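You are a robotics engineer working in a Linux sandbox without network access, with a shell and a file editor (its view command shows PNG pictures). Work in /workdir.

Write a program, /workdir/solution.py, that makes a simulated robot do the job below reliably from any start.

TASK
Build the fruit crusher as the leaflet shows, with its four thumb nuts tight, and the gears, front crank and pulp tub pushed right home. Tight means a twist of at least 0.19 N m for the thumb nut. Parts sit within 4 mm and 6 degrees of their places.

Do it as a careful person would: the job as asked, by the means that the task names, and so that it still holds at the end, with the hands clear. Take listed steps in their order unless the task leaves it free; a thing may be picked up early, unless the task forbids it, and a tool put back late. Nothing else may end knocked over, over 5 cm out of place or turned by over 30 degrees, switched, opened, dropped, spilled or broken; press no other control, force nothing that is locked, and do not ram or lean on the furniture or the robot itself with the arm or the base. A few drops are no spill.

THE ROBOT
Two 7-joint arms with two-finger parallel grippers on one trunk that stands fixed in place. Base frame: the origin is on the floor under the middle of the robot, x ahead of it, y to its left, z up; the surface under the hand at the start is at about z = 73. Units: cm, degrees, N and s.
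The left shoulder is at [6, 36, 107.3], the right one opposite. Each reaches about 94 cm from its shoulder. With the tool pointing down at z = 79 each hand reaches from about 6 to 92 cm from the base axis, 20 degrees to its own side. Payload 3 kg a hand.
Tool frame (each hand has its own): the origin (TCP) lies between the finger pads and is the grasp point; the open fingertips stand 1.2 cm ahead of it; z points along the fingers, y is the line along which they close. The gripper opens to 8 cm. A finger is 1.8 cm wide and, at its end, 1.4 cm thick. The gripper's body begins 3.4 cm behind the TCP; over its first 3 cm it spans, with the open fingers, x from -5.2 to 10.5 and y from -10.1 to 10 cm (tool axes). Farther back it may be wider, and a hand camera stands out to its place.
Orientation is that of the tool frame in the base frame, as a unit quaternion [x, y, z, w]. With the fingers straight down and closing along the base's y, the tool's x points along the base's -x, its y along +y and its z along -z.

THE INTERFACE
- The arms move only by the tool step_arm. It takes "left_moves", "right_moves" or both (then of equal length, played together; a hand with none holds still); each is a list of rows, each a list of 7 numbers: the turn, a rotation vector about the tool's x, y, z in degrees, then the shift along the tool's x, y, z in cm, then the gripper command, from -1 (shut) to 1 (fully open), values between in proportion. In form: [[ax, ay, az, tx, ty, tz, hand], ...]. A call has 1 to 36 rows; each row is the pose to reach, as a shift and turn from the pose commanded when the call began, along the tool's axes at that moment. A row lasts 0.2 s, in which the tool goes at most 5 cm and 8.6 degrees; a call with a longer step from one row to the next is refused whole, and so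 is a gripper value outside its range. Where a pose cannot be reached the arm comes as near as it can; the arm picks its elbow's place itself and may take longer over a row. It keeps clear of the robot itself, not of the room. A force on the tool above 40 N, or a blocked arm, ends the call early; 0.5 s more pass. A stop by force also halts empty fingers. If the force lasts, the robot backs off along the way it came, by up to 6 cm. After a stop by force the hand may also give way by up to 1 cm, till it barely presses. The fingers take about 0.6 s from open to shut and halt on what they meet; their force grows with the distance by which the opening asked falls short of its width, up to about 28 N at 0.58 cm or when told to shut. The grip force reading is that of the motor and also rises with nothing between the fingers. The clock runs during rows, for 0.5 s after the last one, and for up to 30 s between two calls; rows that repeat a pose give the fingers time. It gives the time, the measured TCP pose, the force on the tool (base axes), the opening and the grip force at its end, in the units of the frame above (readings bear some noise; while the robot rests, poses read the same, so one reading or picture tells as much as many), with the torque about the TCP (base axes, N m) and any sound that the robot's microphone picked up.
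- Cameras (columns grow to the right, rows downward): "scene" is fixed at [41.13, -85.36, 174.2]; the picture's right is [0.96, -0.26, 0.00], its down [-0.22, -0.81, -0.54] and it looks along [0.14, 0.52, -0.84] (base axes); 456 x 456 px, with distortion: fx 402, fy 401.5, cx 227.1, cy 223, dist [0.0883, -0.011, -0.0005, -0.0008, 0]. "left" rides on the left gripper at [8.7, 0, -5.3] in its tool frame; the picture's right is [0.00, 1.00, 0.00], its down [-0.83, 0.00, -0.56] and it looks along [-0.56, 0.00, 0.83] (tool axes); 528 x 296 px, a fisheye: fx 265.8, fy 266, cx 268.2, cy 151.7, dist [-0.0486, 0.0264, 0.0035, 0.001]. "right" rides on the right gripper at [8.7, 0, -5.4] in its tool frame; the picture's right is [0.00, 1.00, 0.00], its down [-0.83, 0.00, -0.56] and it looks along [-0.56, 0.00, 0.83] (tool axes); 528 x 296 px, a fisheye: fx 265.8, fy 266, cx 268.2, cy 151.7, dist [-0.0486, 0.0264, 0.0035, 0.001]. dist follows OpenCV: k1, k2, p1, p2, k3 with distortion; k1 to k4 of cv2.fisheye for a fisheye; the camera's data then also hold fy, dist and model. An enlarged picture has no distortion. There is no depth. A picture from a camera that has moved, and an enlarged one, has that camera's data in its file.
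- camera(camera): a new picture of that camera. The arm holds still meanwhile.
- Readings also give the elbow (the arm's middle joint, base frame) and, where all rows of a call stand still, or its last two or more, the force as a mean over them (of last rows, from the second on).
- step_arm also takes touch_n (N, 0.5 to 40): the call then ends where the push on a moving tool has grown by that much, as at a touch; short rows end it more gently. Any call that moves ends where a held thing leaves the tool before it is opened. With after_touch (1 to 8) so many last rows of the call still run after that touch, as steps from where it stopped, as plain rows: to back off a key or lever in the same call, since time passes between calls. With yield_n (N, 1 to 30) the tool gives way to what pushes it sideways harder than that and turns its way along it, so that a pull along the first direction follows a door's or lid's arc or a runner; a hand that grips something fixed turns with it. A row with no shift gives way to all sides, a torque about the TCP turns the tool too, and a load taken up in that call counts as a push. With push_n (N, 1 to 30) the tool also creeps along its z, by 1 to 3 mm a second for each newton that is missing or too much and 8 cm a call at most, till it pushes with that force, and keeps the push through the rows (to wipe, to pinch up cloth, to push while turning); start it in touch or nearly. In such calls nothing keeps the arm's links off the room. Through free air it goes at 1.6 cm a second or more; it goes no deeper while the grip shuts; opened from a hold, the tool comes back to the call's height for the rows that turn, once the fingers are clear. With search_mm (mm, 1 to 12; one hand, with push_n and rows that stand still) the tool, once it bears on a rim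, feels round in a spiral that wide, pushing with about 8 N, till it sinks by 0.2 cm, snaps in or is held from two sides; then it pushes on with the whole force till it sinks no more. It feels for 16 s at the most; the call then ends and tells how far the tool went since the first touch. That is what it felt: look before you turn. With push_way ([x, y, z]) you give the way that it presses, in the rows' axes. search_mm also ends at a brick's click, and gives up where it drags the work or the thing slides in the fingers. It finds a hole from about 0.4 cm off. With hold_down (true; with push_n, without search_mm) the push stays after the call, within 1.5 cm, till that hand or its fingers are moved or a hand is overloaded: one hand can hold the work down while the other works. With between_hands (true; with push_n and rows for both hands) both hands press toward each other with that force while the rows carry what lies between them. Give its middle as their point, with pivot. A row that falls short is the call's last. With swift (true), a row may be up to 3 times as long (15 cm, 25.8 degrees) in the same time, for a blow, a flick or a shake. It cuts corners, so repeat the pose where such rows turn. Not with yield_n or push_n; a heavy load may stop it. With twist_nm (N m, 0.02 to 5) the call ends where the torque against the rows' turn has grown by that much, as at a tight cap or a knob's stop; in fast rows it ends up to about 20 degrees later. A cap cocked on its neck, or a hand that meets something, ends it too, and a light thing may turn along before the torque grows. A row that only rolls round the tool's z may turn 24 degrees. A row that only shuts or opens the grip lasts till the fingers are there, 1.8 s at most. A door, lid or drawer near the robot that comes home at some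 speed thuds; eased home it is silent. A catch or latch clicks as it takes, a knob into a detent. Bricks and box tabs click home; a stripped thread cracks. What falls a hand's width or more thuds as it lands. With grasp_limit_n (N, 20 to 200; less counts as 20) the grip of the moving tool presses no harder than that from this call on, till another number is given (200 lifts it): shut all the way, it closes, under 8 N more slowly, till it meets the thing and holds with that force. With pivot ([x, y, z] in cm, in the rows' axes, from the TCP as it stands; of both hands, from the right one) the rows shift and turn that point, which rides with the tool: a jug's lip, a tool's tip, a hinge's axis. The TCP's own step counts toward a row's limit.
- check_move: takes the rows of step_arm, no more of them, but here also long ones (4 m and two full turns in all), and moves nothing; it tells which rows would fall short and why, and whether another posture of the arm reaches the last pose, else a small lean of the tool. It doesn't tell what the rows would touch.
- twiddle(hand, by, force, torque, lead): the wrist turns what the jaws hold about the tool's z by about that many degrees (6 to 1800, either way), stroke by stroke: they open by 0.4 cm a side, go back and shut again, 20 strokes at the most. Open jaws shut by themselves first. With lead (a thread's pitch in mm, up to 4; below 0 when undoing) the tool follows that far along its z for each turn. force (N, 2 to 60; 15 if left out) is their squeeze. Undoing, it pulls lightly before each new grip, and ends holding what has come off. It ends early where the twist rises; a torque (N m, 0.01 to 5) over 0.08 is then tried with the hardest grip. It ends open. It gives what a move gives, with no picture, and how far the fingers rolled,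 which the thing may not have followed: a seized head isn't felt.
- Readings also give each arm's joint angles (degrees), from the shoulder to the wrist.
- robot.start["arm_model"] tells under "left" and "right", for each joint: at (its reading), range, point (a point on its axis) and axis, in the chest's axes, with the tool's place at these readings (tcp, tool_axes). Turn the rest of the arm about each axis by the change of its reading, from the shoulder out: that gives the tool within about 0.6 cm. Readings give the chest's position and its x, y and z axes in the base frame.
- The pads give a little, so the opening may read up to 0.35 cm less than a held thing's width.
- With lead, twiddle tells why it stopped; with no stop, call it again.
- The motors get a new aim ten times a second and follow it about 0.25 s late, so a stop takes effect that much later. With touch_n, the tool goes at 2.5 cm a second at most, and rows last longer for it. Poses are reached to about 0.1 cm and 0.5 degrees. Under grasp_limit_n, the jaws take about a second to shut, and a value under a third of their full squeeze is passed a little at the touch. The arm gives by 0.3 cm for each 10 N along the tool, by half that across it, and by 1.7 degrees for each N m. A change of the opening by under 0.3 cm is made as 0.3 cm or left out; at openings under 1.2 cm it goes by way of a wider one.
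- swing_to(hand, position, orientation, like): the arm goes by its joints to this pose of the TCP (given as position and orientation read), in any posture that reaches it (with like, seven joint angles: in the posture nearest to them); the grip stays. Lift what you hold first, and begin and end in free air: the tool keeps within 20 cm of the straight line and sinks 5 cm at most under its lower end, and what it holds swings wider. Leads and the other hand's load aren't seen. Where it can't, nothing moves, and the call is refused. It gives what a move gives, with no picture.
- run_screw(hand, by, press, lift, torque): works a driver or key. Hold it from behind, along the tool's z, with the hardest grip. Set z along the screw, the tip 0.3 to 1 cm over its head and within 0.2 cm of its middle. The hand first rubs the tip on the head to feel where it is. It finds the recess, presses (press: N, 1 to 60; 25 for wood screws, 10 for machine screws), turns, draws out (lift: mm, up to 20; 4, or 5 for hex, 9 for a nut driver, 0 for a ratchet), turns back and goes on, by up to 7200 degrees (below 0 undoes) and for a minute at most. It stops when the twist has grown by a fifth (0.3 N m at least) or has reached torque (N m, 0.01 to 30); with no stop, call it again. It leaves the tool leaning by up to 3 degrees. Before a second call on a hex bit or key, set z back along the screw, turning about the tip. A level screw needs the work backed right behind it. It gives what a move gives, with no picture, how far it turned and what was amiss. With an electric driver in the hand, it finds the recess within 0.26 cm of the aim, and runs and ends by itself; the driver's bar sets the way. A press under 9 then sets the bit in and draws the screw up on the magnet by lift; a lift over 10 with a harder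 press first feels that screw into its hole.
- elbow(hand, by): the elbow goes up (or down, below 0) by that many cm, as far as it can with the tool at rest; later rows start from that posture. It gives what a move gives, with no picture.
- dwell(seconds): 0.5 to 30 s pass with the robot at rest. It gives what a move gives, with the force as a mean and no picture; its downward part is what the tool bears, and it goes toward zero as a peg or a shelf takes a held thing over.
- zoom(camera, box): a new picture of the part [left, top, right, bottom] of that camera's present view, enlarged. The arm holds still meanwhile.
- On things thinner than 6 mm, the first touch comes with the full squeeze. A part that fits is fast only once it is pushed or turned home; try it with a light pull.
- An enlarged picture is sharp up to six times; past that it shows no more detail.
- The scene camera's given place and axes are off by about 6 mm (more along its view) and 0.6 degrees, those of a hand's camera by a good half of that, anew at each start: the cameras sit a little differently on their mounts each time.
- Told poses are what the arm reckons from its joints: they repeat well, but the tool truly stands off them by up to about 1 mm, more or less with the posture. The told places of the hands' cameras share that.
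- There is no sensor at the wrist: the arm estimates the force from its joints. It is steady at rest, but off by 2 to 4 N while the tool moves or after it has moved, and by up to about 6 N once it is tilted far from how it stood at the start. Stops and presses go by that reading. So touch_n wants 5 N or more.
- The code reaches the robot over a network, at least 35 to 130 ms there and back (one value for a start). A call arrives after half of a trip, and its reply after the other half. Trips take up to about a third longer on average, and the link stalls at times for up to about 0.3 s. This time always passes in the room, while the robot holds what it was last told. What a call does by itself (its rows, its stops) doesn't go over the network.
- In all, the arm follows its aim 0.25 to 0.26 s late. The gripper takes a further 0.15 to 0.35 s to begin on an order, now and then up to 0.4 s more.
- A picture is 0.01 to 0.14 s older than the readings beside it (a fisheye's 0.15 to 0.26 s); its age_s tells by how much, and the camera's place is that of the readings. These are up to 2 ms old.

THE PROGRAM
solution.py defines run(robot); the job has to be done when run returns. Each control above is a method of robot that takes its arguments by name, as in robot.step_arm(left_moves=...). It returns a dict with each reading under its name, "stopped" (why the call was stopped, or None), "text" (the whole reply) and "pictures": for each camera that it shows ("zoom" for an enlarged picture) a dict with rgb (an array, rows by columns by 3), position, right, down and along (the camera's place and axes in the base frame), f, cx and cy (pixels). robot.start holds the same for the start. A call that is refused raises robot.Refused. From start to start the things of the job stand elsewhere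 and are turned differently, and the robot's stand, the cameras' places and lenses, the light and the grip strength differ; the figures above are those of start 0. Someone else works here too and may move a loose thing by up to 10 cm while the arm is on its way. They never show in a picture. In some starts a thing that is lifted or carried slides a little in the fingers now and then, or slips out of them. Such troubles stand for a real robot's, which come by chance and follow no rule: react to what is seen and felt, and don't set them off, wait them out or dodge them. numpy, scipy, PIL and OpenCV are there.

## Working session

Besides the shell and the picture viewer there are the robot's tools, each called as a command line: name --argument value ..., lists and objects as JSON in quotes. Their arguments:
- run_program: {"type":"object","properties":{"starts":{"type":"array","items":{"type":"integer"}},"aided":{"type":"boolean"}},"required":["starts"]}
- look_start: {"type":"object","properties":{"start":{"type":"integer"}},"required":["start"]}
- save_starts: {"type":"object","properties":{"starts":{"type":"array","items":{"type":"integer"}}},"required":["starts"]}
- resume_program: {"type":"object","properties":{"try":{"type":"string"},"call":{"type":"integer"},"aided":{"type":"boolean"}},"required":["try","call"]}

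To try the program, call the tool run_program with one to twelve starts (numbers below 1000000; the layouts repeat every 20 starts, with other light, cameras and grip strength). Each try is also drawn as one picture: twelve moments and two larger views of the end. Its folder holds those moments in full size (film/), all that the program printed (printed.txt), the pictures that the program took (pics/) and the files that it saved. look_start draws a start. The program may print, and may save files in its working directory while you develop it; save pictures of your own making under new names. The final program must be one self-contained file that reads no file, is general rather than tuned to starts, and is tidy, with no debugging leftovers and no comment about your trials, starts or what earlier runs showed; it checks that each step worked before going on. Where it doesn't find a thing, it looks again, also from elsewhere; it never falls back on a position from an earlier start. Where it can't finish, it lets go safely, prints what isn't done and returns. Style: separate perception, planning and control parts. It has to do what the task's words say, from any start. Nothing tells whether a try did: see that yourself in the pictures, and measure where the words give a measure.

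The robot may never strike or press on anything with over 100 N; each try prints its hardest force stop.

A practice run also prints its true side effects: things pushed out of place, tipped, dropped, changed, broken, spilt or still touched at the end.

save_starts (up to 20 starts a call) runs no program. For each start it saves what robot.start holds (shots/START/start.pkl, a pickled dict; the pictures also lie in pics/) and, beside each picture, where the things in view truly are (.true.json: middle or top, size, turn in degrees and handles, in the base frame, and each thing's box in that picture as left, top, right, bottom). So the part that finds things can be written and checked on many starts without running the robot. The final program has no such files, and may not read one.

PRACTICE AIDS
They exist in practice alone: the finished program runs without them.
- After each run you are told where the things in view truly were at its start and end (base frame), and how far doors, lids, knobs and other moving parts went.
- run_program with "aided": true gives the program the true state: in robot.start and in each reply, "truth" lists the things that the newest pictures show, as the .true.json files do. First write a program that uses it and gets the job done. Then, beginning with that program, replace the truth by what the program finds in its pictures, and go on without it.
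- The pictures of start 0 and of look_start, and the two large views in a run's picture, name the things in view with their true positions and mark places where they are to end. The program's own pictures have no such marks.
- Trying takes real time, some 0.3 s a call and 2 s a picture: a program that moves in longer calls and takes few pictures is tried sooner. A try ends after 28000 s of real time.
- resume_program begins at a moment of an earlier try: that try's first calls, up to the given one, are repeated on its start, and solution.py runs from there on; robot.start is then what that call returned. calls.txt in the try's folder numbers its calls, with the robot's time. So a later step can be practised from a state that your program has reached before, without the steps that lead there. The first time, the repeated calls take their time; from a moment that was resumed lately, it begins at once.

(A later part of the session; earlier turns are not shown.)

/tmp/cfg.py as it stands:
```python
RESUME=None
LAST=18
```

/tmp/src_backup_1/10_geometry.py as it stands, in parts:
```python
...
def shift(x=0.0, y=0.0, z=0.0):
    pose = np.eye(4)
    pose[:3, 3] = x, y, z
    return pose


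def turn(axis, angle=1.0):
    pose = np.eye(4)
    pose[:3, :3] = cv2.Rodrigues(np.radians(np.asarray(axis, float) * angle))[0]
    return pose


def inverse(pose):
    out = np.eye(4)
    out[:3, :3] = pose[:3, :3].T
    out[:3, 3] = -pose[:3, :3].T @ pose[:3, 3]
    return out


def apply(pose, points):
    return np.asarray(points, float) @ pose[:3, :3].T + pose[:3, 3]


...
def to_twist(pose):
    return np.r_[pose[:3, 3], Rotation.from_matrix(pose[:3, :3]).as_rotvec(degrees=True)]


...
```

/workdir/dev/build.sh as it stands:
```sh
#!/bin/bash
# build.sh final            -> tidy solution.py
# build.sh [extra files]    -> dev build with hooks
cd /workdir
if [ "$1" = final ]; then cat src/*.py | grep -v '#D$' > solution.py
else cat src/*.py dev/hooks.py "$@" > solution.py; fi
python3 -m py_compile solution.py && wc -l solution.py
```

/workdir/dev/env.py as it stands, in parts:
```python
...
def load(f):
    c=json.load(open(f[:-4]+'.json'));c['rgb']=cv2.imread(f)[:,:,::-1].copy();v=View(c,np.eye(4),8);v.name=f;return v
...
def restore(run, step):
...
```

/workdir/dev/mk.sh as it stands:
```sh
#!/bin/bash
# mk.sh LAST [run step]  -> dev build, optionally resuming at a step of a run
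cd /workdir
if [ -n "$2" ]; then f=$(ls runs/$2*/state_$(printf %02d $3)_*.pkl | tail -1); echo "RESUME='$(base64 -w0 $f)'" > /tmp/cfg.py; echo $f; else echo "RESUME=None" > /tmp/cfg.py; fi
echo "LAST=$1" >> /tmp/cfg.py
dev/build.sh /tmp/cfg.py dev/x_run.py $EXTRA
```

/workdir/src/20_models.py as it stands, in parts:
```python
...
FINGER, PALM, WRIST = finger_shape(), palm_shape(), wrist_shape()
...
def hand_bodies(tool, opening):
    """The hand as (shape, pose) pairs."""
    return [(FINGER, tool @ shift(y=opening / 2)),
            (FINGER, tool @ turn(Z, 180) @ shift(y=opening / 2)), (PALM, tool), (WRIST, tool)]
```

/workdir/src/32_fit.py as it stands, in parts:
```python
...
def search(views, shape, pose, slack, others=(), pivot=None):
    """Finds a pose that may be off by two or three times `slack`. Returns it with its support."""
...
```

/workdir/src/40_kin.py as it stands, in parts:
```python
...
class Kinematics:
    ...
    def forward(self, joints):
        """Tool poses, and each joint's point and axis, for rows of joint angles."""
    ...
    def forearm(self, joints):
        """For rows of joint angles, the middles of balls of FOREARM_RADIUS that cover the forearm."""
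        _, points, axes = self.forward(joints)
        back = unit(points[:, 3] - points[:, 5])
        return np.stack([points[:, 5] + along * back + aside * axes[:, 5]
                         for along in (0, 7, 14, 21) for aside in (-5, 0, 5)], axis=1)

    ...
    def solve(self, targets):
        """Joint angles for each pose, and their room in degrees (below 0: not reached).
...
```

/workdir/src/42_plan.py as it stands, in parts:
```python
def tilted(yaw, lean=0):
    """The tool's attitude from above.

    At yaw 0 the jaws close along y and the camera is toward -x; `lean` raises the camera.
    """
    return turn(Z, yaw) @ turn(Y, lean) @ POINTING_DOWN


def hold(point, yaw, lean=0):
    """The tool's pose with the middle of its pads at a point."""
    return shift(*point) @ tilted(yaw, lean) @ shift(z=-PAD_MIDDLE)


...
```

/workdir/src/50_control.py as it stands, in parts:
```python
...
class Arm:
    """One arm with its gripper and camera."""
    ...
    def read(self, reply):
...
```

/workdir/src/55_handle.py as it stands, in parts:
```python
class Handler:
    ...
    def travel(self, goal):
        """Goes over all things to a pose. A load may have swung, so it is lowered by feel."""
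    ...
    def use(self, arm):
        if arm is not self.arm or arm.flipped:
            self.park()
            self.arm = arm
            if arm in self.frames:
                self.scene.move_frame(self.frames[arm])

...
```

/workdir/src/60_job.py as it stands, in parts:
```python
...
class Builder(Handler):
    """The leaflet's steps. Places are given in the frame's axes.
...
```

View /tmp/a.png

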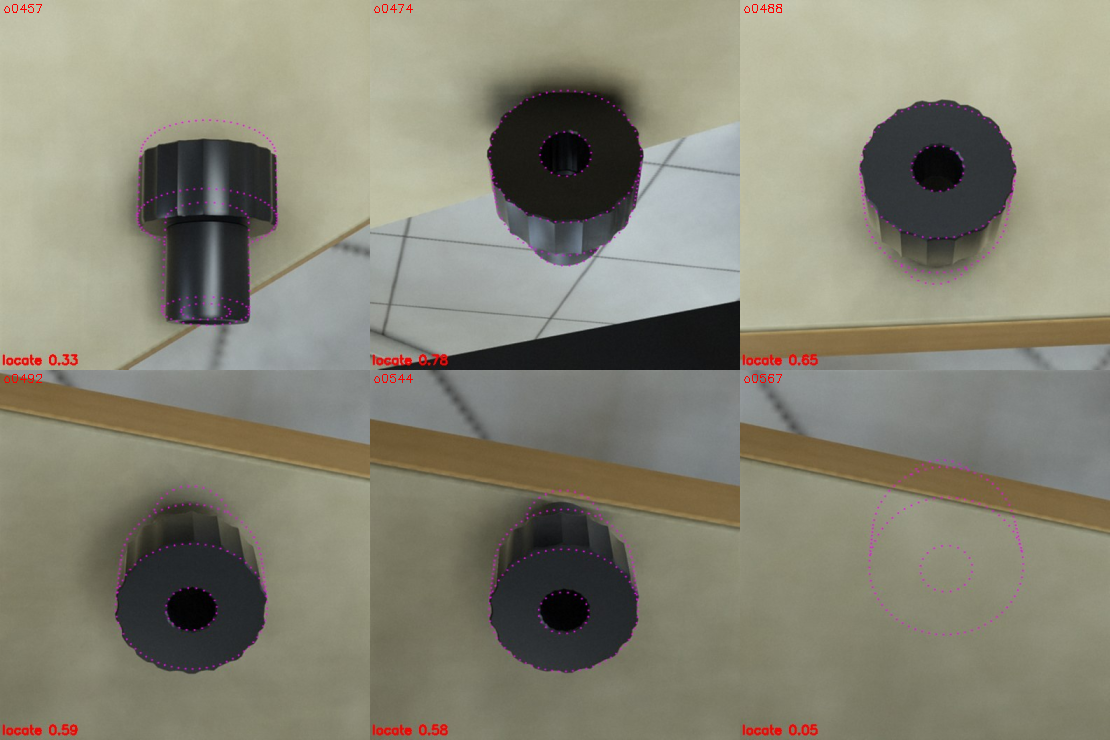

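```bash
cd /workdir && cat > /tmp/p.py <<'E'
exec(open('/workdir/dev/env.py').read())
b=restore('037_start198',18)
def seg(p,a,c):
    t=np.clip((p-a)@(c-a)/((c-a)@(c-a)),0,1); return np.linalg.norm(p-a-t[:,None]*(c-a),axis=1)
for arm,o,j,jo in ((b.right,b.left,[69,8,6,128,1,50,35],None),(b.right,b.left,[82,27,-7,121,-56,43,-44],None),(b.left,b.right,[36,17,44,110,-31,59,-81],[-43,-26,-25,136,-12,69,-1])):
    k=arm.kinematics; T,P,A=k.forward(np.array([j],float)); balls=k.forearm(np.array([j],float))[0]
    S=o.kinematics.shoulder
    print(T[0].round(2)); print(P[0].round(1))
    hand=np.vstack([apply(p,s.corners) for s,p in hand_bodies(T[0],4)])
    print('S',S,'balls->shoulder',np.linalg.norm(balls-S,axis=1).min(),'balls->column',seg(balls,S,S-33*Z).min(),'hand->column',seg(hand,S,S-33*Z).min(), hand[seg(hand,S,S-33*Z).argmin()])
    if jo:
        Po=o.kinematics.forward(np.array([jo],float))[1][0]; print(Po.round(1)); print('balls->upper',seg(balls,S,Po[3]).min(),'hand->upper',seg(hand,S,Po[3]).min())
E
python3 /tmp/p.py; sed -n '/^def palm_shape/,/^SHAPES/p' src/20_models.py | head -40; cat dev/x_run.py; grep -n 'step_arm l' runs/037_start186/log.txt | tail -2 | cut -c1-250
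```

```text
[[-0.77 -0.63 -0.05 19.08]
 [-0.63  0.77 -0.09 14.09]
 [ 0.1  -0.04 -0.99 94.09]
 [ 0.    0.    0.    1.  ]]
[[  6.  -36.  107.3]
 [  6.  -36.  107.3]
 [  7.6 -31.9 138.6]
 [  9.7 -24.  137.5]
 [ 17.8   7.6 115.6]
 [ 17.8   7.6 115.6]
 [ 19.6  15.  104. ]]
S [  5.99  35.99 107.3 ] balls->shoulder 29.19121907743373 balls->column 29.19121907743373 hand->column 14.456548041929402 [ 14.23591031  24.115795   103.77085752]
[[ 0.76 -0.22  0.61 27.36]
 [-0.22 -0.97 -0.09 17.04]
 [ 0.61 -0.07 -0.79 83.87]
 [ 0.    0.    0.    1.  ]]
[[  6.  -36.  107.3]
 [  6.  -36.  107.3]
 [  8.  -21.8 135.5]
 [ 10.  -14.7 131.7]
 [ 18.2  11.5 103.7]
 [ 18.2  11.5 103.7]
 [ 21.3  17.9  91.8]]
S [  5.99  35.99 107.3 ] balls->shoulder 26.865225902698814 balls->column 26.834943952546602 hand->column 11.564888454442682 [  8.71023249  24.74958274 105.40369555]
[[  0.96   0.07   0.25  23.69]
 [  0.07  -1.     0.01 -22.67]
 [  0.25   0.01  -0.97 102.16]
 [  0.     0.     0.     1.  ]]
[[  6.   36.  107.3]
 [  6.   36.  107.3]
 [ 13.5  30.6 137.5]
 [ 14.7  22.6 135.8]
 [ 19.2 -14.1 122.5]
 [ 19.2 -14.1 122.5]
 [ 21.1 -22.8 111.8]]
S [  5.99 -36.01 107.3 ] balls->shoulder 27.638414610277053 balls->column 27.638414610277053 hand->column 13.255367625512863 [ 17.50555977 -31.81759155 112.35176856]
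[[  6.  -36.  107.3]
 [  6.  -36.  107.3]
 [ -4.1 -26.6 135.7]
 [ -1.6 -33.7 139. ]
 [ 15.5 -68.4 132.3]
 [ 15.5 -68.4 132.3]
 [ 19.5 -76.1 121.4]]
balls->upper 24.328108167653856 hand->upper 12.85891711127612
def palm_shape():
    front = [box(x, y, (-3.4,)) for x, y in ((1.7, 10.1), (2.1, 5))]
    back = [box(x, y, (-8, -10.3)) for x, y in ((1.6, 10.45), (2.3, 8.8), (3.2, 4))]
    return Shape([np.vstack(front + back)], step=0.8)


def wrist_shape():
    """The wrist, and the camera and plug that stand out from it, in the tool's frame."""
    return Shape([box((6.9, 10.8), 1.5, (-4.6, -8.7)), box((3, 8), 1, (-7, -11)),
                  box((-5.2, -2.5), 2.2, (-4.1, -8.4)), box(4, 8.8, (-11.5, -15)),
                  lathe((4.2, -10.3), (4.8, -11.3), (5.5, -19), (5.5, -29), sides=12)], step=0.8)


SHAPES = {"frame": frame_shape(), "block": block_shape(), "roller": roller_shape(),

def save_state(b, k):
    d = dict(step=k, calls=_CALLS[0], start={a: v for a, v in b.robot.start.items() if a not in ('pictures', 'truth')},
             pics={s: {a: (v if a != 'rgb' else v[:4, :4]) for a, v in b.robot.start['pictures'][s].items()} for s in ('left', 'right')},
             arms={a.side: {x: v for x, v in a.__dict__.items() if x not in ('robot', 'kinematics')} for a in (b.left, b.right)},
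             frames={a.side: f for a, f in b.frames.items()}, arm=b.arm.side, level=b.scene.level, headroom=b.headroom, footprints=b.scene.footprints,
             things=[{x: v for x, v in t.__dict__.items() if x != 'shape'} for t in b.scene.things])
    _pickle.dump(d, open(f'state_{k:02d}_{_CALLS[0]}.pkl', 'wb'))
def run(robot):
    import base64
    robot = Logged(robot); first = 0
    if RESUME:
        d = _pickle.loads(base64.b64decode(RESUME)); robot.start = dict(d['start'], pictures=d['pics'])
    b = Builder(robot)
    if RESUME:
        first, _CALLS[0] = d['step'], d['calls']
        for a in (b.left, b.right): a.__dict__.update(d['arms'][a.side]); b.frames[a] = d['frames'][a.side]
        b.arm, b.scene.level, b.headroom = getattr(b, d['arm']), d['level'], d['headroom'] or 6.5
        for t in d['things']: b.scene.things.append(Thing(t['kind'], t['pose'])); b.scene.things[-1].__dict__.update(t)
        b.scene.footprints = d.get('footprints', np.vstack([apply(t.pose, t.shape.corners)[:, :2] for t in b.scene.things]))
    for k, step in enumerate(b.steps()):
        if first <= k <= LAST + 1:
            save_state(b, k)
            if k > LAST: break
            note('=====', k, step[0])
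            if not b.attempt(*step):
                print('GAVE UP at', k, step[0]); break
    else: print('BUILT')
    b.attempt('clear', b.stand_clear)
1336:[972 2843s]   . step_arm l 15 [  5.07  -0.79 -93.97  52.67  -8.96  -5.81   1.  ]  p [ 52.62  42.27 101.58] F [1.6 1.2 0.2] M [-0.22  0.02  0.05] w 7.99 g 0.1 j [ 31 -11 -37 137 -11  53 -28] 
1337:[973 2845s]   . step_arm l 14 [  3.    -0.62 -89.19  45.28  13.77  -7.87   1.  ]  p [ 20.07  76.06 111.61] F [ 2.7  1.8 -0.4] M [-0.21  0.09 -0.02] w 7.99 g 0.1 j [-14 -36 -48 135 -27  74  12] 
```

```bash
cd /workdir && ls runs/037_start198 runs/037_start198/film | grep -v '^o0' | tr '\n' ' '
```

```text
runs/037_start198: calls.txt film film.png log.txt pics printed.txt shown.pkl solution.py state_00_0.pkl state_01_81.pkl state_02_110.pkl state_03_134.pkl state_04_161.pkl state_05_209.pkl state_06_238.pkl state_07_268.pkl state_08_296.pkl state_09_328.pkl state_10_361.pkl state_11_393.pkl state_12_423.pkl state_13_455.pkl state_14_499.pkl state_15_545.pkl state_16_606.pkl state_17_640.pkl state_18_665.pkl views.pkl  runs/037_start198/film: 00_0s.png 01_46s.png 02_80s.png 03_172s.png 04_275s.png 05_428s.png 06_589s.png 07_882s.png 08_1173s.png 09_1526s.png 10_1784s.png 11_2185s.png 
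```

```bash
cd /workdir && cp -r src /tmp/src_bak5 && cat > /tmp/x.py <<'E'

def run(robot):
    import base64
    d = _pickle.loads(base64.b64decode(RESUME)); now = robot.start; robot.start = dict(d['start'], pictures=d['pics'])
    left, right = Arm(robot, 'left'), Arm(robot, 'right')
    r = robot.dwell(seconds=0.5); left.read(r); right.read(r)
    def probe(arm, poses):
        rows = [[*np.roll(to_twist(inverse(arm.tool) @ p), 3).tolist(), -1] for p in poses]
        return robot.check_move(**{arm.side + '_moves': rows})['text'][:200].replace('\n', ' ')
    out = []
    for yaw, lean in ((180, 15), (180, 0), (180, -15), (0, 0), (0, 15)):
        for z in (78, 86, 94, 103):
            poses = [hold((30, 0, z), yaw, lean), hold((22, -10, z), yaw, lean), hold((19, -25, z), yaw, lean)]
            out.append(f'L {yaw} {lean} {z} ' + probe(left, poses))
    for yaw, lean in ((180, 15), (180, 0), (180, -15), (0, 0), (0, 15), (0, 30), (180, -30)):
        for z in (78, 103):
            poses = [hold((45, -45, 108), yaw / 2 - 30, 0), hold((40, -25, z), yaw, lean), hold((19, -25, z), yaw, lean)]
            out.append(f'R {yaw} {lean} {z} ' + probe(right, poses))
    for roll in (0, 10, 18, -10, -18):
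        for z in (76, 82, 90):
            a = turn(X, roll) @ tilted(0, -30)
            poses = [hold((35, 5, 90), 90, 0), shift(30, 0, z) @ a, shift(24, -25, z) @ a]
            out.append(f'P {roll} {z} ' + probe(left, poses))
    open('probe.txt', 'w').write('\n'.join(out))
E
EXTRA=/tmp/x.py dev/mk.sh 18 037_start198 18; sed -n '676,679p' runs/037_start198/calls.txt | cut -c1-150
```

```text
runs/037_start198/state_18_665.pkl
2467 solution.py
676 1950.4 s dwell
677 1950.5 s zoom
678 1955.0 s step_arm
679 1955.9 s step_arm
```

resume_program --try "037_start198" --call 665

```text
start 198: the program ran to its end; ended at 1933 s after 50 calls; force stops 0; side effects: none; picture: runs/038_start198/film.png
truly, at the start (base frame, cm): bearing block middle [28.3, 25.8, 74.3], turned 114.0 degrees; bearing block middle [23.3, 20.0, 74.3], turned -57.0 degrees; bearing block middle [41.3, 20.3, 74.3], turned -174.0 degrees; bearing block middle [60.1, -13.1, 74.3], turned -67.0 degrees; fluted roller middle [45.0, -51.4, 76.6], turned -18.0 degrees; gear middle [25.7, -59.2, 77.1], turned 1.0 degrees; keeper bar middle [24.3, -22.6, 73.5], turned 5.0 degrees; fluted roller middle [52.9, -54.0, 76.6], turned 162.0 degrees; gear middle [25.8, -64.6, 77.1], turned 1.0 degrees; keeper bar middle [29.8, -26.3, 73.5], turned -1.0 degrees; crank middle [31.4, -46.4, 74.1], turned -13.0 degrees; hopper middle [54.5, 18.8, 76.9], turned -13.0 degrees; pulp tub middle [48.9, -3.0, 75.5], turned -72.0 degrees; thumb nut middle [34.4, 13.0, 74.6], turned -64.0 degrees; thumb nut middle [25.8, 9.5, 74.6], turned -88.0 degrees; thumb nut middle [32.7, -9.2, 74.6], turned -85.0 degrees
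truly, at the end (base frame, cm): bearing block middle [47.6, -19.4, 84.2], turned 90.0 degrees; bearing block middle [42.4, -19.4, 84.2], turned -90.0 degrees; bearing block middle [42.4, -30.6, 84.2], turned -90.0 degrees; bearing block middle [47.6, -30.6, 84.2], turned -90.0 degrees; fluted roller middle [47.5, -26.6, 84.5], turned 0.0 degrees; gear middle [42.4, -32.6, 84.5], turned 180.0 degrees; keeper bar middle [45.0, -19.4, 86.0], turned 90.0 degrees; fluted roller middle [42.4, -26.6, 84.5], turned 180.0 degrees; gear middle [47.5, -32.6, 84.5], turned 0.0 degrees; keeper bar middle [45.0, -30.6, 86.0], turned -90.0 degrees; crank middle [42.4, -37.2, 81.0], turned 171.0 degrees; hopper middle [45.0, -25.1, 91.4], turned -90.0 degrees; pulp tub middle [48.9, -3.0, 75.5], turned -72.0 degrees; thumb nut middle [53.5, -19.4, 88.1], turned -128.0 degrees; thumb nut middle [36.5, -19.4, 88.1], turned -108.0 degrees; thumb nut middle [36.5, -30.6, 88.1], turned -163.0 degrees
```

```bash
cd /workdir; cat runs/038_start198/probe.txt | cut -c1-220
```

```text
L 180 15 78 left hand would fall short: row 1, 2, 3 (row 1: joint 2, 4 at its end (1 is at the shoulder); short by 53.3 cm and 77.0 degrees; no clear posture reaches the last pose from here; it does with the tool
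L 180 15 86 left hand would fall short: row 1, 2, 3 (row 1: joint 2, 4 at its end (1 is at the shoulder); short by 48.5 cm and 73.0 degrees; another posture of the arm reaches the last pose)
L 180 15 94 left hand would fall short: row 1, 2, 3 (row 1: the arm would meet the robot's body; short by 44.8 cm and 69.0 degrees; no clear posture reaches the last pose from here; it does with the tool turned b
L 180 15 103 left hand would fall short: row 1, 2, 3 (row 1: joint 2, 7 at its end (1 is at the shoulder); short by 26.2 cm and 41.0 degrees; another posture of the arm reaches the last pose)
L 180 0 78 left hand would fall short: row 1, 2, 3 (row 1: joint 2, 4 at its end (1 is at the shoulder); short by 52.9 cm and 76.0 degrees; another posture of the arm reaches the last pose)
L 180 0 86 left hand would fall short: row 1, 2, 3 (row 1: joint 2, 4 at its end (1 is at the shoulder); short by 47.6 cm and 71.0 degrees; another posture of the arm reaches the last pose)
L 180 0 94 left hand would fall short: row 1, 2, 3 (row 1: the arm would meet the robot's body; short by 42.0 cm and 64.0 degrees; another posture of the arm reaches the last pose)
L 180 0 103 left hand would fall short: row 1, 2, 3 (row 1: joint 2, 7 at its end (1 is at the shoulder); short by 23.0 cm and 36.0 degrees; no clear posture reaches the last pose from here; it does with the tool
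L 180 -15 78 left hand would fall short: row 1, 2, 3 (row 1: joint 2, 4 at its end (1 is at the shoulder); short by 51.5 cm and 74.0 degrees; another posture of the arm reaches the last pose)
L 180 -15 86 left hand would fall short: row 1, 2, 3 (row 1: the arm would meet the robot's body; short by 45.4 cm and 68.0 degrees; another posture of the arm reaches the last pose)
L 180 -15 94 left hand would fall short: row 1, 2, 3 (row 1: joint 2, 7 at its end (1 is at the shoulder); short by 22.2 cm and 34.0 degrees; another posture of the arm reaches the last pose)
L 180 -15 103 left hand would fall short: row 1, 2, 3 (row 1: the arm would meet the robot's body; short by 20.9 cm and 33.0 degrees; no clear posture reaches the last pose from here; it does with the tool turned b
L 0 0 78 left hand would fall short: row 1, 2, 3 (row 1: the arm would meet the robot's body; short by 54.8 cm and 40.0 degrees; another posture of the arm reaches the last pose)
L 0 0 86 left hand would fall short: row 1, 2, 3 (row 1: the arm would meet the robot's body; short by 49.1 cm and 36.0 degrees; another posture of the arm reaches the last pose)
L 0 0 94 left hand would fall short: row 1, 2, 3 (row 1: the arm would meet the robot's body; short by 35.9 cm and 27.0 degrees; another posture of the arm reaches the last pose)
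L 0 0 103 left hand would fall short: row 3 (row 3: the arm would meet the other arm; short by 12.1 cm and 0.0 degrees; no clear posture reaches the last pose from here; it does with the tool turned by [-30.0, 
L 0 15 78 left hand would fall short: row 1, 2, 3 (row 1: the arm would meet the robot's body; short by 51.0 cm and 37.0 degrees; another posture of the arm reaches the last pose)
L 0 15 86 left hand would fall short: row 3 (row 3: joint 1, 2 at its end (1 is at the shoulder); short by 15.5 cm and 0.0 degrees; another posture of the arm reaches the last pose)
L 0 15 94 left hand would fall short: row 2, 3 (row 2: the arm would meet the other arm; short by 4.7 cm and 0.0 degrees; another posture of the arm reaches the last pose)
L 0 15 103 left hand would fall short: row 2, 3 (row 2: the arm would meet the other arm; short by 5.7 cm and 0.0 degrees; no clear posture reaches the last pose from here; it does with the tool turned by [-21.0
R 180 15 78 right hand would fall short: row 3 (row 3: joint 4 at its end (1 is at the shoulder); short by 1.7 cm and 0.0 degrees; no clear posture reaches the last pose from here; it does with the tool turned by
R 180 15 103 right hand would fall short: row 3 (row 3: joint 2, 4 at its end (1 is at the shoulder); short by 8.2 cm and 0.0 degrees; no clear posture reaches the last pose from here; it does with the tool turned
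R 180 0 78 every row is in reach
R 180 0 103 right hand would fall short: row 3 (row 3: joint 2, 4 at its end (1 is at the shoulder); short by 1.0 cm and 0.0 degrees; no clear posture reaches the last pose from here; it does with the tool turned
R 180 -15 78 right hand would fall short: row 3 (row 3: joint 4 at its end (1 is at the shoulder); short by 2.9 cm and 0.0 degrees; another posture of the arm reaches the last pose)
R 180 -15 103 every row is in reach
R 0 0 78 every row is in reach
R 0 0 103 right hand would fall short: row 3 (row 3: the arm would meet the robot's body; short by 2.6 cm and 0.0 degrees; no clear posture reaches the last pose from here; it does with the tool turned by [-15.
R 0 15 78 right hand would fall short: row 3 (row 3: joint 4 at its end (1 is at the shoulder); short by 2.9 cm and 0.0 degrees; another posture of the arm reaches the last pose)
R 0 15 103 every row is in reach
R 0 30 78 every row is in reach
R 0 30 103 every row is in reach
R 180 -30 78 every row is in reach
R 180 -30 103 every row is in reach
P 0 76 left hand would fall short: row 2 (row 2: the arm would meet the robot's body; short by 13.0 cm and 76.0 degrees; another posture of the arm reaches the last pose)
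P 0 82 left hand would fall short: row 2 (row 2: the arm would meet the robot's body; short by 8.9 cm and 76.0 degrees; another posture of the arm reaches the last pose)
P 0 90 left hand would fall short: row 2, 3 (row 2: the arm would meet the robot's body; short by 5.8 cm and 76.0 degrees; no clear posture reaches the last pose from here; it does with the tool turned by [-
P 10 76 left hand would fall short: row 3 (row 3: the arm would meet the robot's body; short by 22.5 cm and 0.0 degrees; no clear posture reaches the last pose from here; it does with the tool turned by [-13.
P 10 82 left hand would fall short: row 3 (row 3: the arm would meet the other arm; short by 2.2 cm and 0.0 degrees; no clear posture reaches the last pose from here; it does with the tool turned by [-13.0, 1
P 10 90 left hand would fall short: row 3 (row 3: the arm would meet the robot's body; short by 22.2 cm and 0.0 degrees; no clear posture reaches the last pose from here; it does with the tool turned by [-13.
P 18 76 left hand would fall short: row 2, 3 (row 2: the arm would meet the robot's body; short by 12.0 cm and 74.0 degrees; no clear posture reaches the last pose from here; it does with the tool turned by [
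P 18 82 left hand would fall short: row 2, 3 (row 2: the arm would meet the robot's body; short by 8.2 cm and 74.0 degrees; no clear posture reaches the last pose from here; it does with the tool turned by [-
P 18 90 left hand would fall short: row 3 (row 3: the arm would meet the robot's body; short by 22.5 cm and 0.0 degrees; no clear posture reaches the last pose from here; it does with the tool turned by [-13.
P -10 76 left hand would fall short: row 2 (row 2: the arm would meet the robot's body; short by 13.6 cm and 78.0 degrees; another posture of the arm reaches the last pose)
P -10 82 left hand would fall short: row 2 (row 2: the arm would meet the robot's body; short by 9.3 cm and 78.0 degrees; another posture of the arm reaches the last pose)
P -10 90 every row is in reach
P -18 76 left hand would fall short: row 2 (row 2: the arm would meet the robot's body; short by 13.5 cm and 76.0 degrees; another posture of the arm reaches the last pose)
P -18 82 every row is in reach
P -18 90 every row is in reach
```

```bash
cd /workdir && cat > /tmp/x.py <<'E'

def probing(self):
    robot = self.robot; out = []; data = []
    def probe(arm, poses):
        rows = [[*np.roll(to_twist(inverse(arm.tool) @ p), 3).tolist(), -1] for p in poses]
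        text = robot.check_move(**{arm.side + '_moves': rows})['text'].replace('\n', ' ')
        data.append((arm.side, poses, text))
        return text[:130]
    self.use(self.left); left = self.left
    for yaw in (180, 0):
        self.travel(hold((36, 2, 92), yaw, 0))
        for lean in (15, 0, -15):
            for z in (78, 86, 94, 103):
                poses = [hold((30, 0, z), yaw, lean), hold((24, -12, z), yaw, lean), hold((19, -25, z), yaw, lean)]
                out.append(f'L {yaw} {lean} {z} ' + probe(left, poses))
    for roll in (0, 10, 18, -10, -18):
        for z in (77, 82, 90, 98):
            a = turn(X, roll) @ tilted(0, -30)
            poses = [shift(36, 0, z) @ a, shift(30, -15, z) @ a, shift(24.5, -25, z) @ a]
            out.append(f'P {roll} {z} ' + probe(left, poses))
    rng = np.random.default_rng(0)
    for yaw in (0, 60, 120, 180, 240, 300):
        self.travel(hold((40, 0, 105), yaw, 0))
        for _ in range(30):
            a = turn(X, rng.uniform(-15, 15)) @ tilted(yaw + rng.uniform(-30, 30), rng.uniform(-35, 35))
            z, y = rng.uniform(76, 110), rng.uniform(-42, -14)
            probe(left, [shift(42, y / 2, z) @ a, shift(38, y, z) @ a, shift(10, y, z) @ a])
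    open('probe.txt', 'w').write('\n'.join(out))
    _pickle.dump((data, self.right.joints), open('probe.pkl', 'wb'))
Builder.fit_tub = probing
E
EXTRA=/tmp/x.py dev/mk.sh 18 037_start198 18
```

```text
runs/037_start198/state_18_665.pkl
2473 solution.py
```

resume_program --try "037_start198" --call 665

```text
start 198: the program ran to its end; ended at 2002 s after 240 calls; force stops 0; side effects: none; picture: runs/039_start198/film.png
truly, at the start (base frame, cm): bearing block middle [28.3, 25.8, 74.3], turned 114.0 degrees; bearing block middle [23.3, 20.0, 74.3], turned -57.0 degrees; bearing block middle [41.3, 20.3, 74.3], turned -174.0 degrees; bearing block middle [60.1, -13.1, 74.3], turned -67.0 degrees; fluted roller middle [45.0, -51.4, 76.6], turned -18.0 degrees; gear middle [25.7, -59.2, 77.1], turned 1.0 degrees; keeper bar middle [24.3, -22.6, 73.5], turned 5.0 degrees; fluted roller middle [52.9, -54.0, 76.6], turned 162.0 degrees; gear middle [25.8, -64.6, 77.1], turned 1.0 degrees; keeper bar middle [29.8, -26.3, 73.5], turned -1.0 degrees; crank middle [31.4, -46.4, 74.1], turned -13.0 degrees; hopper middle [54.5, 18.8, 76.9], turned -13.0 degrees; pulp tub middle [48.9, -3.0, 75.5], turned -72.0 degrees; thumb nut middle [34.4, 13.0, 74.6], turned -64.0 degrees; thumb nut middle [25.8, 9.5, 74.6], turned -88.0 degrees; thumb nut middle [32.7, -9.2, 74.6], turned -85.0 degrees
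truly, at the end (base frame, cm): bearing block middle [42.4, -30.6, 84.2], turned -90.0 degrees; bearing block middle [47.6, -30.6, 84.2], turned -90.0 degrees; fluted roller middle [47.5, -26.6, 84.5], turned 0.0 degrees; gear middle [42.4, -32.6, 84.5], turned 180.0 degrees; keeper bar middle [45.0, -19.4, 86.0], turned 90.0 degrees; fluted roller middle [42.4, -26.6, 84.5], turned 180.0 degrees; gear middle [47.5, -32.6, 84.5], turned 0.0 degrees; keeper bar middle [45.0, -30.6, 86.0], turned -90.0 degrees; crank middle [42.4, -37.2, 81.0], turned 171.0 degrees; hopper middle [45.0, -25.1, 91.4], turned -90.0 degrees; pulp tub middle [48.9, -3.0, 75.5], turned -72.0 degrees; thumb nut middle [36.5, -19.4, 88.1], turned -108.0 degrees; thumb nut middle [36.5, -30.6, 88.1], turned -163.0 degrees; thumb nut middle [53.5, -30.6, 88.1], turned 143.0 degrees; gear rest middle [25.7, -61.9, 74.3], turned -89.0 degrees
BUILT
```

```bash
cd /workdir; cat runs/039_start198/probe.txt | sed 's/left hand would fall short: //' | cut -c1-110
```

```text
L 180 15 78 row 3 (row 3: the arm would meet the other arm; short by 4.4 cm and 0.0 degrees; no clear posture 
L 180 15 86 row 3 (row 3: the arm would meet the other arm; short by 6.7 cm and 0.0 degrees; no clear posture 
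L 180 15 94 row 3 (row 3: the arm would meet the other arm; short by 8.9 cm and 0.0 degrees; no clear posture 
L 180 15 103 row 3 (row 3: the arm would meet the other arm; short by 8.4 cm and 0.0 degrees; no clear posture
L 180 0 78 row 3 (row 3: the arm would meet the other arm; short by 1.0 cm and 0.0 degrees; no clear posture r
L 180 0 86 row 3 (row 3: the arm would meet the other arm; short by 2.9 cm and 0.0 degrees; no clear posture r
L 180 0 94 row 3 (row 3: the arm would meet the other arm; short by 5.7 cm and 0.0 degrees; no clear posture r
L 180 0 103 row 3 (row 3: the arm would meet the other arm; short by 4.4 cm and 0.0 degrees; no clear posture 
L 180 -15 78 every row is in reach
L 180 -15 86 every row is in reach
L 180 -15 94 every row is in reach
L 180 -15 103 row 3 (row 3: the arm would meet the other arm; short by 2.5 cm and 0.0 degrees; no clear postur
L 0 15 78 every row is in reach
L 0 15 86 every row is in reach
L 0 15 94 row 3 (row 3: the arm would meet the other arm; short by 2.2 cm and 0.0 degrees; no clear posture re
L 0 15 103 row 3 (row 3: the arm would meet the other arm; short by 4.1 cm and 0.0 degrees; no clear posture r
L 0 0 78 row 3 (row 3: the arm would meet the other arm; short by 0.9 cm and 0.0 degrees; no clear posture rea
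L 0 0 86 row 3 (row 3: the arm would meet the other arm; short by 2.9 cm and 0.0 degrees; no clear posture rea
L 0 0 94 row 3 (row 3: the arm would meet the other arm; short by 3.0 cm and 0.0 degrees; no clear posture rea
L 0 0 103 row 3 (row 3: the arm would meet the other arm; short by 4.4 cm and 0.0 degrees; no clear posture re
L 0 -15 78 row 3 (row 3: the arm would meet the other arm; short by 4.4 cm and 0.0 degrees; no clear posture r
L 0 -15 86 row 3 (row 3: the arm would meet the other arm; short by 6.7 cm and 0.0 degrees; no clear posture r
L 0 -15 94 row 3 (row 3: the arm would meet the other arm; short by 6.0 cm and 0.0 degrees; no clear posture r
L 0 -15 103 row 3 (row 3: the arm would meet the other arm; short by 7.4 cm and 0.0 degrees; no clear posture 
P 0 77 every row is in reach
P 0 82 row 3 (row 3: the arm would meet the other arm; short by 5.2 cm and 0.0 degrees; no clear posture reac
P 0 90 row 3 (row 3: the arm would meet the other arm; short by 6.8 cm and 0.0 degrees; no clear posture reac
P 0 98 row 3 (row 3: the arm would meet the other arm; short by 4.6 cm and 0.0 degrees; no clear posture reac
P 10 77 row 3 (row 3: the arm would meet the other arm; short by 2.1 cm and 0.0 degrees; no clear posture reac
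P 10 82 row 3 (row 3: the arm would meet the other arm; short by 8.3 cm and 0.0 degrees; no clear posture reac
P 10 90 row 3 (row 3: the arm would meet the other arm; short by 10.0 cm and 0.0 degrees; no clear posture rea
P 10 98 row 3 (row 3: the arm would meet the other arm; short by 6.9 cm and 0.0 degrees; no clear posture reac
P 18 77 row 3 (row 3: the arm would meet the other arm; short by 3.0 cm and 0.0 degrees; no clear posture reac
P 18 82 row 3 (row 3: the arm would meet the other arm; short by 9.9 cm and 0.0 degrees; no clear posture reac
P 18 90 row 2, 3 (row 2: the arm would meet the other arm; short by 1.3 cm and 0.0 degrees; no clear posture r
P 18 98 row 3 (row 3: the arm would meet the other arm; short by 8.9 cm and 0.0 degrees; no clear posture reac
P -10 77 every row is in reach
P -10 82 row 3 (row 3: the arm would meet the other arm; short by 1.4 cm and 0.0 degrees; no clear posture rea
P -10 90 row 3 (row 3: the arm would meet the other arm; short by 3.4 cm and 0.0 degrees; no clear posture rea
P -10 98 row 3 (row 3: the arm would meet the other arm; short by 2.6 cm and 0.0 degrees; no clear posture rea
P -18 77 row 3 (row 3: the arm would meet the other arm; short by 7.4 cm and 0.0 degrees; another posture of t
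P -18 82 every row is in reach
P -18 90 row 3 (row 3: the arm would meet the other arm; short by 1.0 cm and 0.0 degrees; no clear posture rea
P -18 98 row 3 (row 3: the arm would meet the other arm; short by 1.3 cm and 0.0 degrees; no clear posture rea
```

```bash
cd /workdir && cat > /tmp/p.py <<'E'
exec(open('/workdir/dev/env.py').read())
import re
from scipy.optimize import least_squares
b=restore('037_start198',18)
data,jr=pickle.load(open('runs/039_start198/probe.pkl','rb'))
print(jr, collections.Counter(re.sub(r'.*row \d: ([^;]*);.*',r'\1',t) for _,_,t in data[-180:]))
B=[]
for side,poses,t in data[-180:]:
    m=re.search(r'short: row 3 \(row 3: the arm would meet the other arm; short by ([\d.]+) cm',t)
    if m: B.append(shift(float(m[1]))@poses[-1])
B=np.array(B); print(len(B))
k=b.left.kinematics; S=b.right.kinematics.shoulder; E=b.right.kinematics.forward(np.array([jr],float))[1][0][3]
J,room=k.solve(B); T,P,A=k.forward(J); balls=k.forearm(J)
def seg(p,a,c):
    t=np.clip((p-a)@(c-a)/((c-a)@(c-a)),0,1); return np.linalg.norm(p-a-t[...,None]*(c-a),axis=-1)
for lo,hi in ((0,0),(-5,15),(-10,25),(-33,33)):
    d=lambda p:seg(p,S+lo*Z-1e-3,S+hi*Z)
    dh=np.array([d(np.vstack([apply(p,s.points) for s,p in hand_bodies(t,1)])).min() for t in B]); df=d(balls).min(axis=1)-5.5
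    m=np.minimum(dh,df); print(lo,hi,np.percentile(m,[0,5,25,50,75,95,100]).round(1),(dh<df).mean())
    pts=np.array([[0,0,-6],[0,7,-7],[0,-7,-7],[7,0,-7],[0,0,-14]])
    dh=np.array([d(apply(t,pts)).min() for t in B])-5.5
    m=np.minimum(dh,df); print('  balls',np.percentile(m,[0,5,25,50,75,95,100]).round(1),(dh<df).mean())
print(np.c_[B[:,:3,3],B[:,:3,2],m][np.argsort(-m)[:8]].round(1))
print(np.c_[B[:,:3,3],B[:,:3,2],m][np.argsort(m)[:8]].round(1))
for side,poses,t in data[-180:]:
    m=re.search(r"short: row 3 \(row 3: the arm would meet the robot's body; short by ([\d.]+) cm",t)
    if m: print('body',(shift(float(m[1]))@poses[-1])[:3,2:].T.round(1).tolist())
E
python3 /tmp/p.py
```

```text
[-44.  -26.  -23.7 136.2 -11.2  68.3  -1.2] Counter({'the arm would meet the other arm': 111, 'the arm is stretched': 34, "the arm would meet the robot's body": 15, 'every row is in reach': 15, 'joint 7 at its end (1 is at the shoulder)': 4, 'joint 1, 2 at its end (1 is at the shoulder)': 1})
107
0 0 [ 8.2 10.1 12.1 13.4 14.1 15.5 24.9] 0.8130841121495327
  balls [ 8.5 10.6 11.7 12.8 13.9 17.1 26.9] 0.7383177570093458
-5 15 [ 5.   7.4 10.7 12.2 13.6 15.1 23.2] 0.8037383177570093
  balls [ 5.8  8.2 10.3 11.8 13.2 15.5 24.4] 0.7663551401869159
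-10 25 [ 4.7  7.2 10.  11.9 13.6 15.1 22.3] 0.8317757009345794
  balls [ 5.2  6.4  9.6 11.4 12.9 15.5 22.6] 0.822429906542056
-33 33 [ 4.7  7.1 10.  11.9 13.6 15.1 22.3] 0.8598130841121495
  balls [ 4.7  5.9  9.4 11.2 12.9 15.5 21.4] 0.8504672897196262
[[ 33.2 -17.4  82.2   0.    0.1  -1.   21.4]
 [ 36.7 -19.9 100.1   0.1   0.4  -0.9  19.4]
 [ 36.7 -19.   99.9   0.1   0.5  -0.8  18.7]
 [ 32.3 -20.9  91.6   0.5   0.2  -0.9  18. ]
 [ 26.6 -18.2  81.9   0.2   0.3  -0.9  16.7]
 [ 21.8 -14.6  95.2   0.1   0.4  -0.9  15.7]
 [ 21.5 -23.8 105.   -0.   -0.2  -1.   15.3]
 [ 36.5 -22.   98.8   0.3   0.5  -0.8  15.1]]
[[ 21.2 -30.2  86.2  -0.   -0.2  -1.    4.7]
 [ 23.1 -32.8  88.3   0.   -0.3  -1.    5.2]
 [ 17.9 -25.8  82.6  -0.2  -0.2  -1.    5.3]
 [ 19.3 -30.6  80.9  -0.4  -0.   -0.9   5.4]
 [ 19.6 -31.5  86.8  -0.1  -0.3  -0.9   5.6]
 [ 22.5 -31.7 108.6  -0.1  -0.1  -1.    5.8]
 [ 15.2 -23.8  83.9  -0.2  -0.   -1.    6. ]
 [ 24.7 -32.2 109.9   0.2  -0.2  -1.    6. ]]
body [[0.5, -0.1, -0.9], [20.4, -19.2, 76.6]]
body [[-0.4, 0.4, -0.9], [19.8, -21.6, 77.1]]
body [[-0.1, 0.2, -1.0], [17.3, -18.7, 78.9]]
body [[-0.5, -0.0, -0.9], [12.3, -21.6, 79.9]]
body [[-0.5, 0.0, -0.9], [15.3, -21.5, 77.4]]
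body [[-0.2, 0.2, -1.0], [19.3, -20.8, 76.5]]
body [[0.0, -0.0, -1.0], [24.0, -20.6, 107.0]]
body [[0.0, 0.3, -0.9], [22.7, -14.7, 109.3]]
body [[0.2, -0.4, -0.9], [19.3, -22.5, 78.9]]
body [[0.1, -0.3, -0.9], [20.2, -25.8, 81.8]]
body [[0.2, -0.2, -1.0], [22.8, -24.5, 79.7]]
body [[0.0, -0.2, -1.0], [10.6, -20.2, 82.6]]
body [[-0.0, -0.6, -0.8], [24.9, -35.2, 82.3]]
body [[0.3, -0.6, -0.8], [25.9, -37.5, 79.8]]
body [[0.2, -0.0, -1.0], [23.7, -23.6, 76.8]]
```

```bash
cd /workdir && cat >> /tmp/p.py <<'E'
print('----')
def dd(p):
    o=p-S; o[...,2]=np.minimum(o[...,2],0); return np.linalg.norm(o,axis=-1)
hp=np.vstack([PALM.corners,WRIST.corners]); print(len(hp))
rows=[]
for side,poses,t in data[:-180]:
    m=re.search(r'short by ([\d.]+) cm',t); p=poses[-1]
    j,r=k.solve([p])
    rows.append([*p[:3,3],*p[:2,2],dd(apply(p,hp)).min(),dd(apply(p,np.vstack([PALM.points,WRIST.points]))).min(),dd(k.forearm(j)).min()-5.5,r[0],float(m[1]) if m else 0])
rows=np.array(rows); print(rows[np.argsort(-rows[:,6])][:26].round(1))
E
python3 /tmp/p.py | sed -n '/----/,$p'
```

```text
----
112
[[ 19.1 -25.   78.3  -0.3   0.   18.   17.5  14.3  39.9   0. ]
 [ 19.1 -25.   78.3  -0.3   0.   18.   17.5  14.3  39.9   0. ]
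 [ 24.5 -25.   77.    0.5  -0.3  14.9  14.9  20.2 -12.    7.4]
 [ 19.1 -25.   86.3  -0.3   0.   14.4  14.4  13.7  39.9   0. ]
 [ 19.1 -25.   86.3  -0.3   0.   14.4  14.4  13.7  39.9   0. ]
 [ 24.5 -25.   82.    0.5  -0.3  14.   13.8  20.  -19.1   0. ]
 [ 19.1 -25.   94.3  -0.3   0.   12.4  12.5  14.2  40.    0. ]
 [ 19.1 -25.  103.3  -0.3   0.   12.4  12.4  14.7  40.    2.5]
 [ 24.5 -25.   77.    0.5  -0.2  11.7  11.7  19.9 -28.8   0. ]
 [ 19.  -25.   78.3  -0.    0.   11.7  11.7  15.8  40.    1. ]
 [ 19.  -25.   78.3   0.    0.   11.7  11.7  15.8  26.    0.9]
 [ 19.  -25.   86.3  -0.    0.   11.   11.1  14.1  40.    2.9]
 [ 19.  -25.   86.3   0.    0.   11.   11.1  14.1  26.    2.9]
 [ 19.1 -25.   94.3  -0.3   0.   10.9  10.9  14.2  39.9   2.2]
 [ 24.5 -25.   90.    0.5  -0.3  10.5  10.7  20.    6.    1. ]
 [ 24.5 -25.   82.    0.5  -0.2  10.6  10.6  20.3   6.    1.4]
 [ 19.1 -25.  103.3  -0.3   0.   10.3  10.3  14.8  36.8   4.1]
 [ 24.5 -25.   90.    0.5  -0.2  10.   10.2  17.9   6.    3.4]
 [ 24.5 -25.   98.    0.5  -0.3   9.7   9.8  19.4   6.    1.3]
 [ 19.  -25.   94.3  -0.    0.    9.3   9.3  14.1  40.    5.7]
 [ 19.  -25.  103.3  -0.    0.    9.3   9.3  14.1  40.    4.4]
 [ 19.  -25.  103.3   0.    0.    9.3   9.3  14.1  26.    4.4]
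 [ 19.  -25.   94.3   0.    0.    9.3   9.3  14.1  26.    3. ]
 [ 24.5 -25.   77.    0.5   0.3   9.3   9.2  13.7   6.    3. ]
 [ 24.5 -25.   98.    0.5  -0.2   8.7   8.8  17.6   6.    2.6]
 [ 24.5 -25.   77.    0.5   0.    8.6   8.6  19.3   6.    0. ]]
```

```bash
cd /workdir && cat dev/fake.py dev/dry.sh dev/sub.py; sed -n '/^def tub_shape/,/^def /p;/^def frame_shape/,/^def /p' src/20_models.py; sed -n 1,22p src/20_models.py; grep -n -A8 '^def outside_by' src/*.py
```

```text
# offline kinematic dry run: fake.py K... (layouts)
exec(open('/workdir/dev/env.py').read())
OUT=[]
def note(*a):
    if a[0]=='action': OUT.append(f"{a[2][0].upper()}{a[5]:.1f}"+('' if a[6]=='direct' else '~' if a[1]=='Move' else '>'))
B=[None]
def play(arm,poses,**o):
    b=B[0]; J,room=arm.kinematics.solve(poses)
    if room.min()<0: OUT.append(f'[unreach {int((room<0).sum())}/{len(poses)}{"END" if room[-1]<0 else ""}]')
    jump=np.abs(np.diff(np.vstack([arm.joints,J])[np.r_[True,room>0]],axis=0))
    if len(jump) and jump.max()>60: OUT.append(f'[jump j{jump.max(0).argmax()+1} {jump.max():.0f}]')
    if 'touch_n' not in o and len(poses)>2:
        ob=Obstacles(b.scene.level,b.scene.bodies(b.load))
        c=[ob.clearance(hand_bodies(p,max(arm.jaws,arm.opening)),1) for p in poses]
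        if min(c[1:])<0: OUT.append(f'[hit {min(c):.1f}@{int(np.argmin(c))}/{len(c)}]')
    arm.tool,arm.joints,arm.stopped=poses[-1],J[-1],''
    arm.opening=max(arm.jaws,b.grip.width if b.load else getattr(b,'_w',0))
Arm.play=play
Arm.picture=lambda *a:1
Arm.raise_elbow=lambda a:None
Arm.unwind=lambda a:None
def screw(a,*x): a.jaws=a.opening=3.85; return True
Arm.screw=screw
class Dry(Builder):
    def locate(s,*a): return True
    def measure_load(s,*a): pass
    def measure_frame(s,*a): pass
    def inspect(s,t,*a): return True
    def pick(s,m):
        s.use(m.arm); s._w=m.grip.width; Builder.pick(s,m); s._w=0
    def set_down(s,goal):
        s.extra.append((s.load.shape,goal[-1],(255,0,255))); t=s.load; Builder.set_down(s,goal)
        if t.kind in ('block','nut'):
            sl=slant(t.kind,t.pose); want=0 if sl<45 else 180 if sl>135 else 90 if t.kind=='block' else 76
            if abs(sl-want)>2:
                m=t.middle; p=turn(unit(np.cross(Z,t.pose[:3,2])),want-sl)@t.pose; p[:3,3]=m; t.pose=shift(z=s.scene.level-bounds(t.shape,p)[0][2])@p; OUT.append(f'({sl:.0f})')
    def shove(s,st,force=0):
        OUT.append('s'+(f'{st.arm.side[0].upper()}{st.cost:.1f}' if st else '?')); 
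        if st: s.scene.things.remove(st.thing)
        try: Builder.shove(s,st,0)
        finally:
            if st: s.scene.things.append(st.thing)
        return 0,True
    def square_up(s,st):
        t=st.thing; tool=s.scene.frame@st.path[-1]; s.pinch(st)
        ax=[a for a in t.pose[:3,:3].T[::-1] if abs(a[2])<.3][0]
        d=wrap(heading(tool[:3,1])-heading(ax),90); m=t.middle; t.pose=turn(Z,d)@t.pose; t.pose[:3,3]=m
    def shaft_roll(s,end):
        s.use(s.right)
        if not s.look(apply(s.scene.frame,[end*SHAFT_X,-9.5,SHAFT_Z]),19,4,60,-5): OUT.append('[no shaft view]')
        return -7.5
    def read_bore(s,g):
        s.use(s.right); g.bore_known=True
        if abs(g.pose[1,1])>0.3 and g.pose[1,1]<0: g.pose=g.pose@turn(Y,30)
if __name__=='__main__':
  ims=[]
  for k in map(int,sys.argv[1:]):
    b=restore(srun(k),1); b.__class__=Dry; B[0]=b; b.extra=[]; t0=time.time(); line=[]
    for n,(name,f,*a) in list(enumerate(b.steps()))[1:]:
        OUT.clear()
        try: f(*a)
        except Setback as e:
            OUT.append(f'FAIL({e})'); b.load=None
        line.append(name.split()[-1][:3]+':'+','.join(OUT))
    print(k,f'{time.time()-t0:.0f}s',' '.join(line),flush=True)
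    cv2.imwrite(f'/tmp/dry_{k:02d}.png',topmap(restore(srun(k),1),b.extra,str(k)))
def upto(k,n):
    b=restore(srun(k),1); b.__class__=Dry; B[0]=b; b.extra=[]
    for name,f,*a in b.steps()[1:n]:
        try: f(*a)
        except Setback as e: b.load=None
    return b
#!/bin/bash
# dry.sh : dry run of all 20 layouts, flags only
cd /workdir
(python3 dev/fake.py 0 1 2 3 4 5 6 7 8 9 > /tmp/d1.txt 2>&1 & python3 dev/fake.py 10 11 12 13 14 15 16 17 18 19 > /tmp/d2.txt 2>&1; wait); cat /tmp/d1.txt /tmp/d2.txt | python3 -c "
import sys,re
for l in sys.stdin:
    w=re.split(r' (?=[a-z]{3}:)',l.strip()); print(w[0],*[x for x in w[1:] if '[' in x or 'FAIL' in x],end=' | ')"
import glob as _g
def _find(a):
    fs=[f for f in sorted(_g.glob('/workdir/src/*.py')) if a in open(f).read()]
    assert len(fs)==1 and open(fs[0]).read().count(a)==1,(fs,a); return fs[0]
def sub(a,b):
    f=_find(a); s=open(f).read(); open(f,'w').write(s.replace(a,b))
def between(a,b,new):
    f=_find(a); s=open(f).read(); i=s.index(a); j=s.index(b,i+1) if b else len(s); open(f,'w').write(s[:i]+new+s[j:])
def frame_shape():
    solids = [box(10.98, 9.96, (0, BOARD_TOP)), box((6.65, 7.45), 4.7, (BOARD_TOP, 2.87))]
    for side in SIGNS:
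        wall = (side * 4.7, side * 6.5)
        solids.append(box(9.8, wall, (BOARD_TOP, NOTCH_FLOOR)))
        solids += [chamfered(span, wall, (NOTCH_FLOOR, WALL_TOP), 0.15)
                   for span in ((-9.8, -3.9), 1.3, (3.9, 9.8))]
        solids.append(box((side * 5.5, side * 6.7), 4.6, (7.55, SEAT_TOP)))
        solids.append(chamfered((side * 6.25, side * 6.7), 4.6, (SEAT_TOP, RIM_TOP), 0.1))
        for end in SIGNS:
            solids.append(chamfered((end * 5.5, end * 6.25), (side * 4.3, side * 4.6),
                                    (SEAT_TOP, RIM_TOP), 0.1))
            solids.append(lathe((0.385, WALL_TOP), (0.385, STUD_TOP - 0.09), (0.295, STUD_TOP),
                                sides=16) + [end * STUD_X, side * WALL_Y, 0])
    return Shape(solids)


def block_shape():
def tub_shape():
    solids = [box(6.4, 4.3, (0, 0.3)), box((-10, -6.4), 1.2, (2.75, 4.4))]
    for side in SIGNS:
        solids += [box(6.4, (side * 4, side * 4.3), (0.3, 5)),
                   box((side * 6.1, side * 6.4), 4, (0.3, 5))]
    return Shape(solids)


def roller_rack_shape():


# ======================================================================================
# The kit and the hand
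# ======================================================================================
# The frame's own axes: x from its open front to its back, y to the left, z up from the table.
# Shafts lie along y, with their square ends toward -y.

SIGNS = (1, -1)
TABLE_Z = 73.0
ALONG_Y = turn(X, -90)
BOARD_TOP, NOTCH_FLOOR, WALL_TOP, SEAT_TOP, STUD_TOP, RIM_TOP = 1.6, 9.9, 12.5, 14.5, 14.9, 15.2
WALL_Y, SHAFT_X, SHAFT_Z, STUD_X = 5.6, 2.6, 11.55, 8.5
BODY_Y, SHOULDER_Y, SHAFT_END_Y = 4.25, -7.0, -10.4


def chamfered(xs, ys, zs, cut):
    """A box with its top edges cut off."""
    corners = box(xs, ys, (zs[0], zs[1] - cut))
    low, high = corners.min(axis=0) + cut, corners.max(axis=0) - cut
    return np.vstack([corners, box((low[0], high[0]), (low[1], high[1]), zs[1:])])

src/10_geometry.py:113:def outside_by(hull, points):
src/10_geometry.py-114-    """How far each point lies outside a flat convex hull, negative inside."""
src/10_geometry.py-115-    return (points[..., :2] @ hull.equations[:, :2].T + hull.equations[:, 2]).max(axis=-1)
src/10_geometry.py-116-
src/10_geometry.py-117-
src/10_geometry.py-118-class Shape:
src/10_geometry.py-119-    """A rigid thing made of convex solids.
src/10_geometry.py-120-
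src/10_geometry.py-121-    `marks` are closed loops on its faces, such as the rims of holes, each with its face's normal.
```

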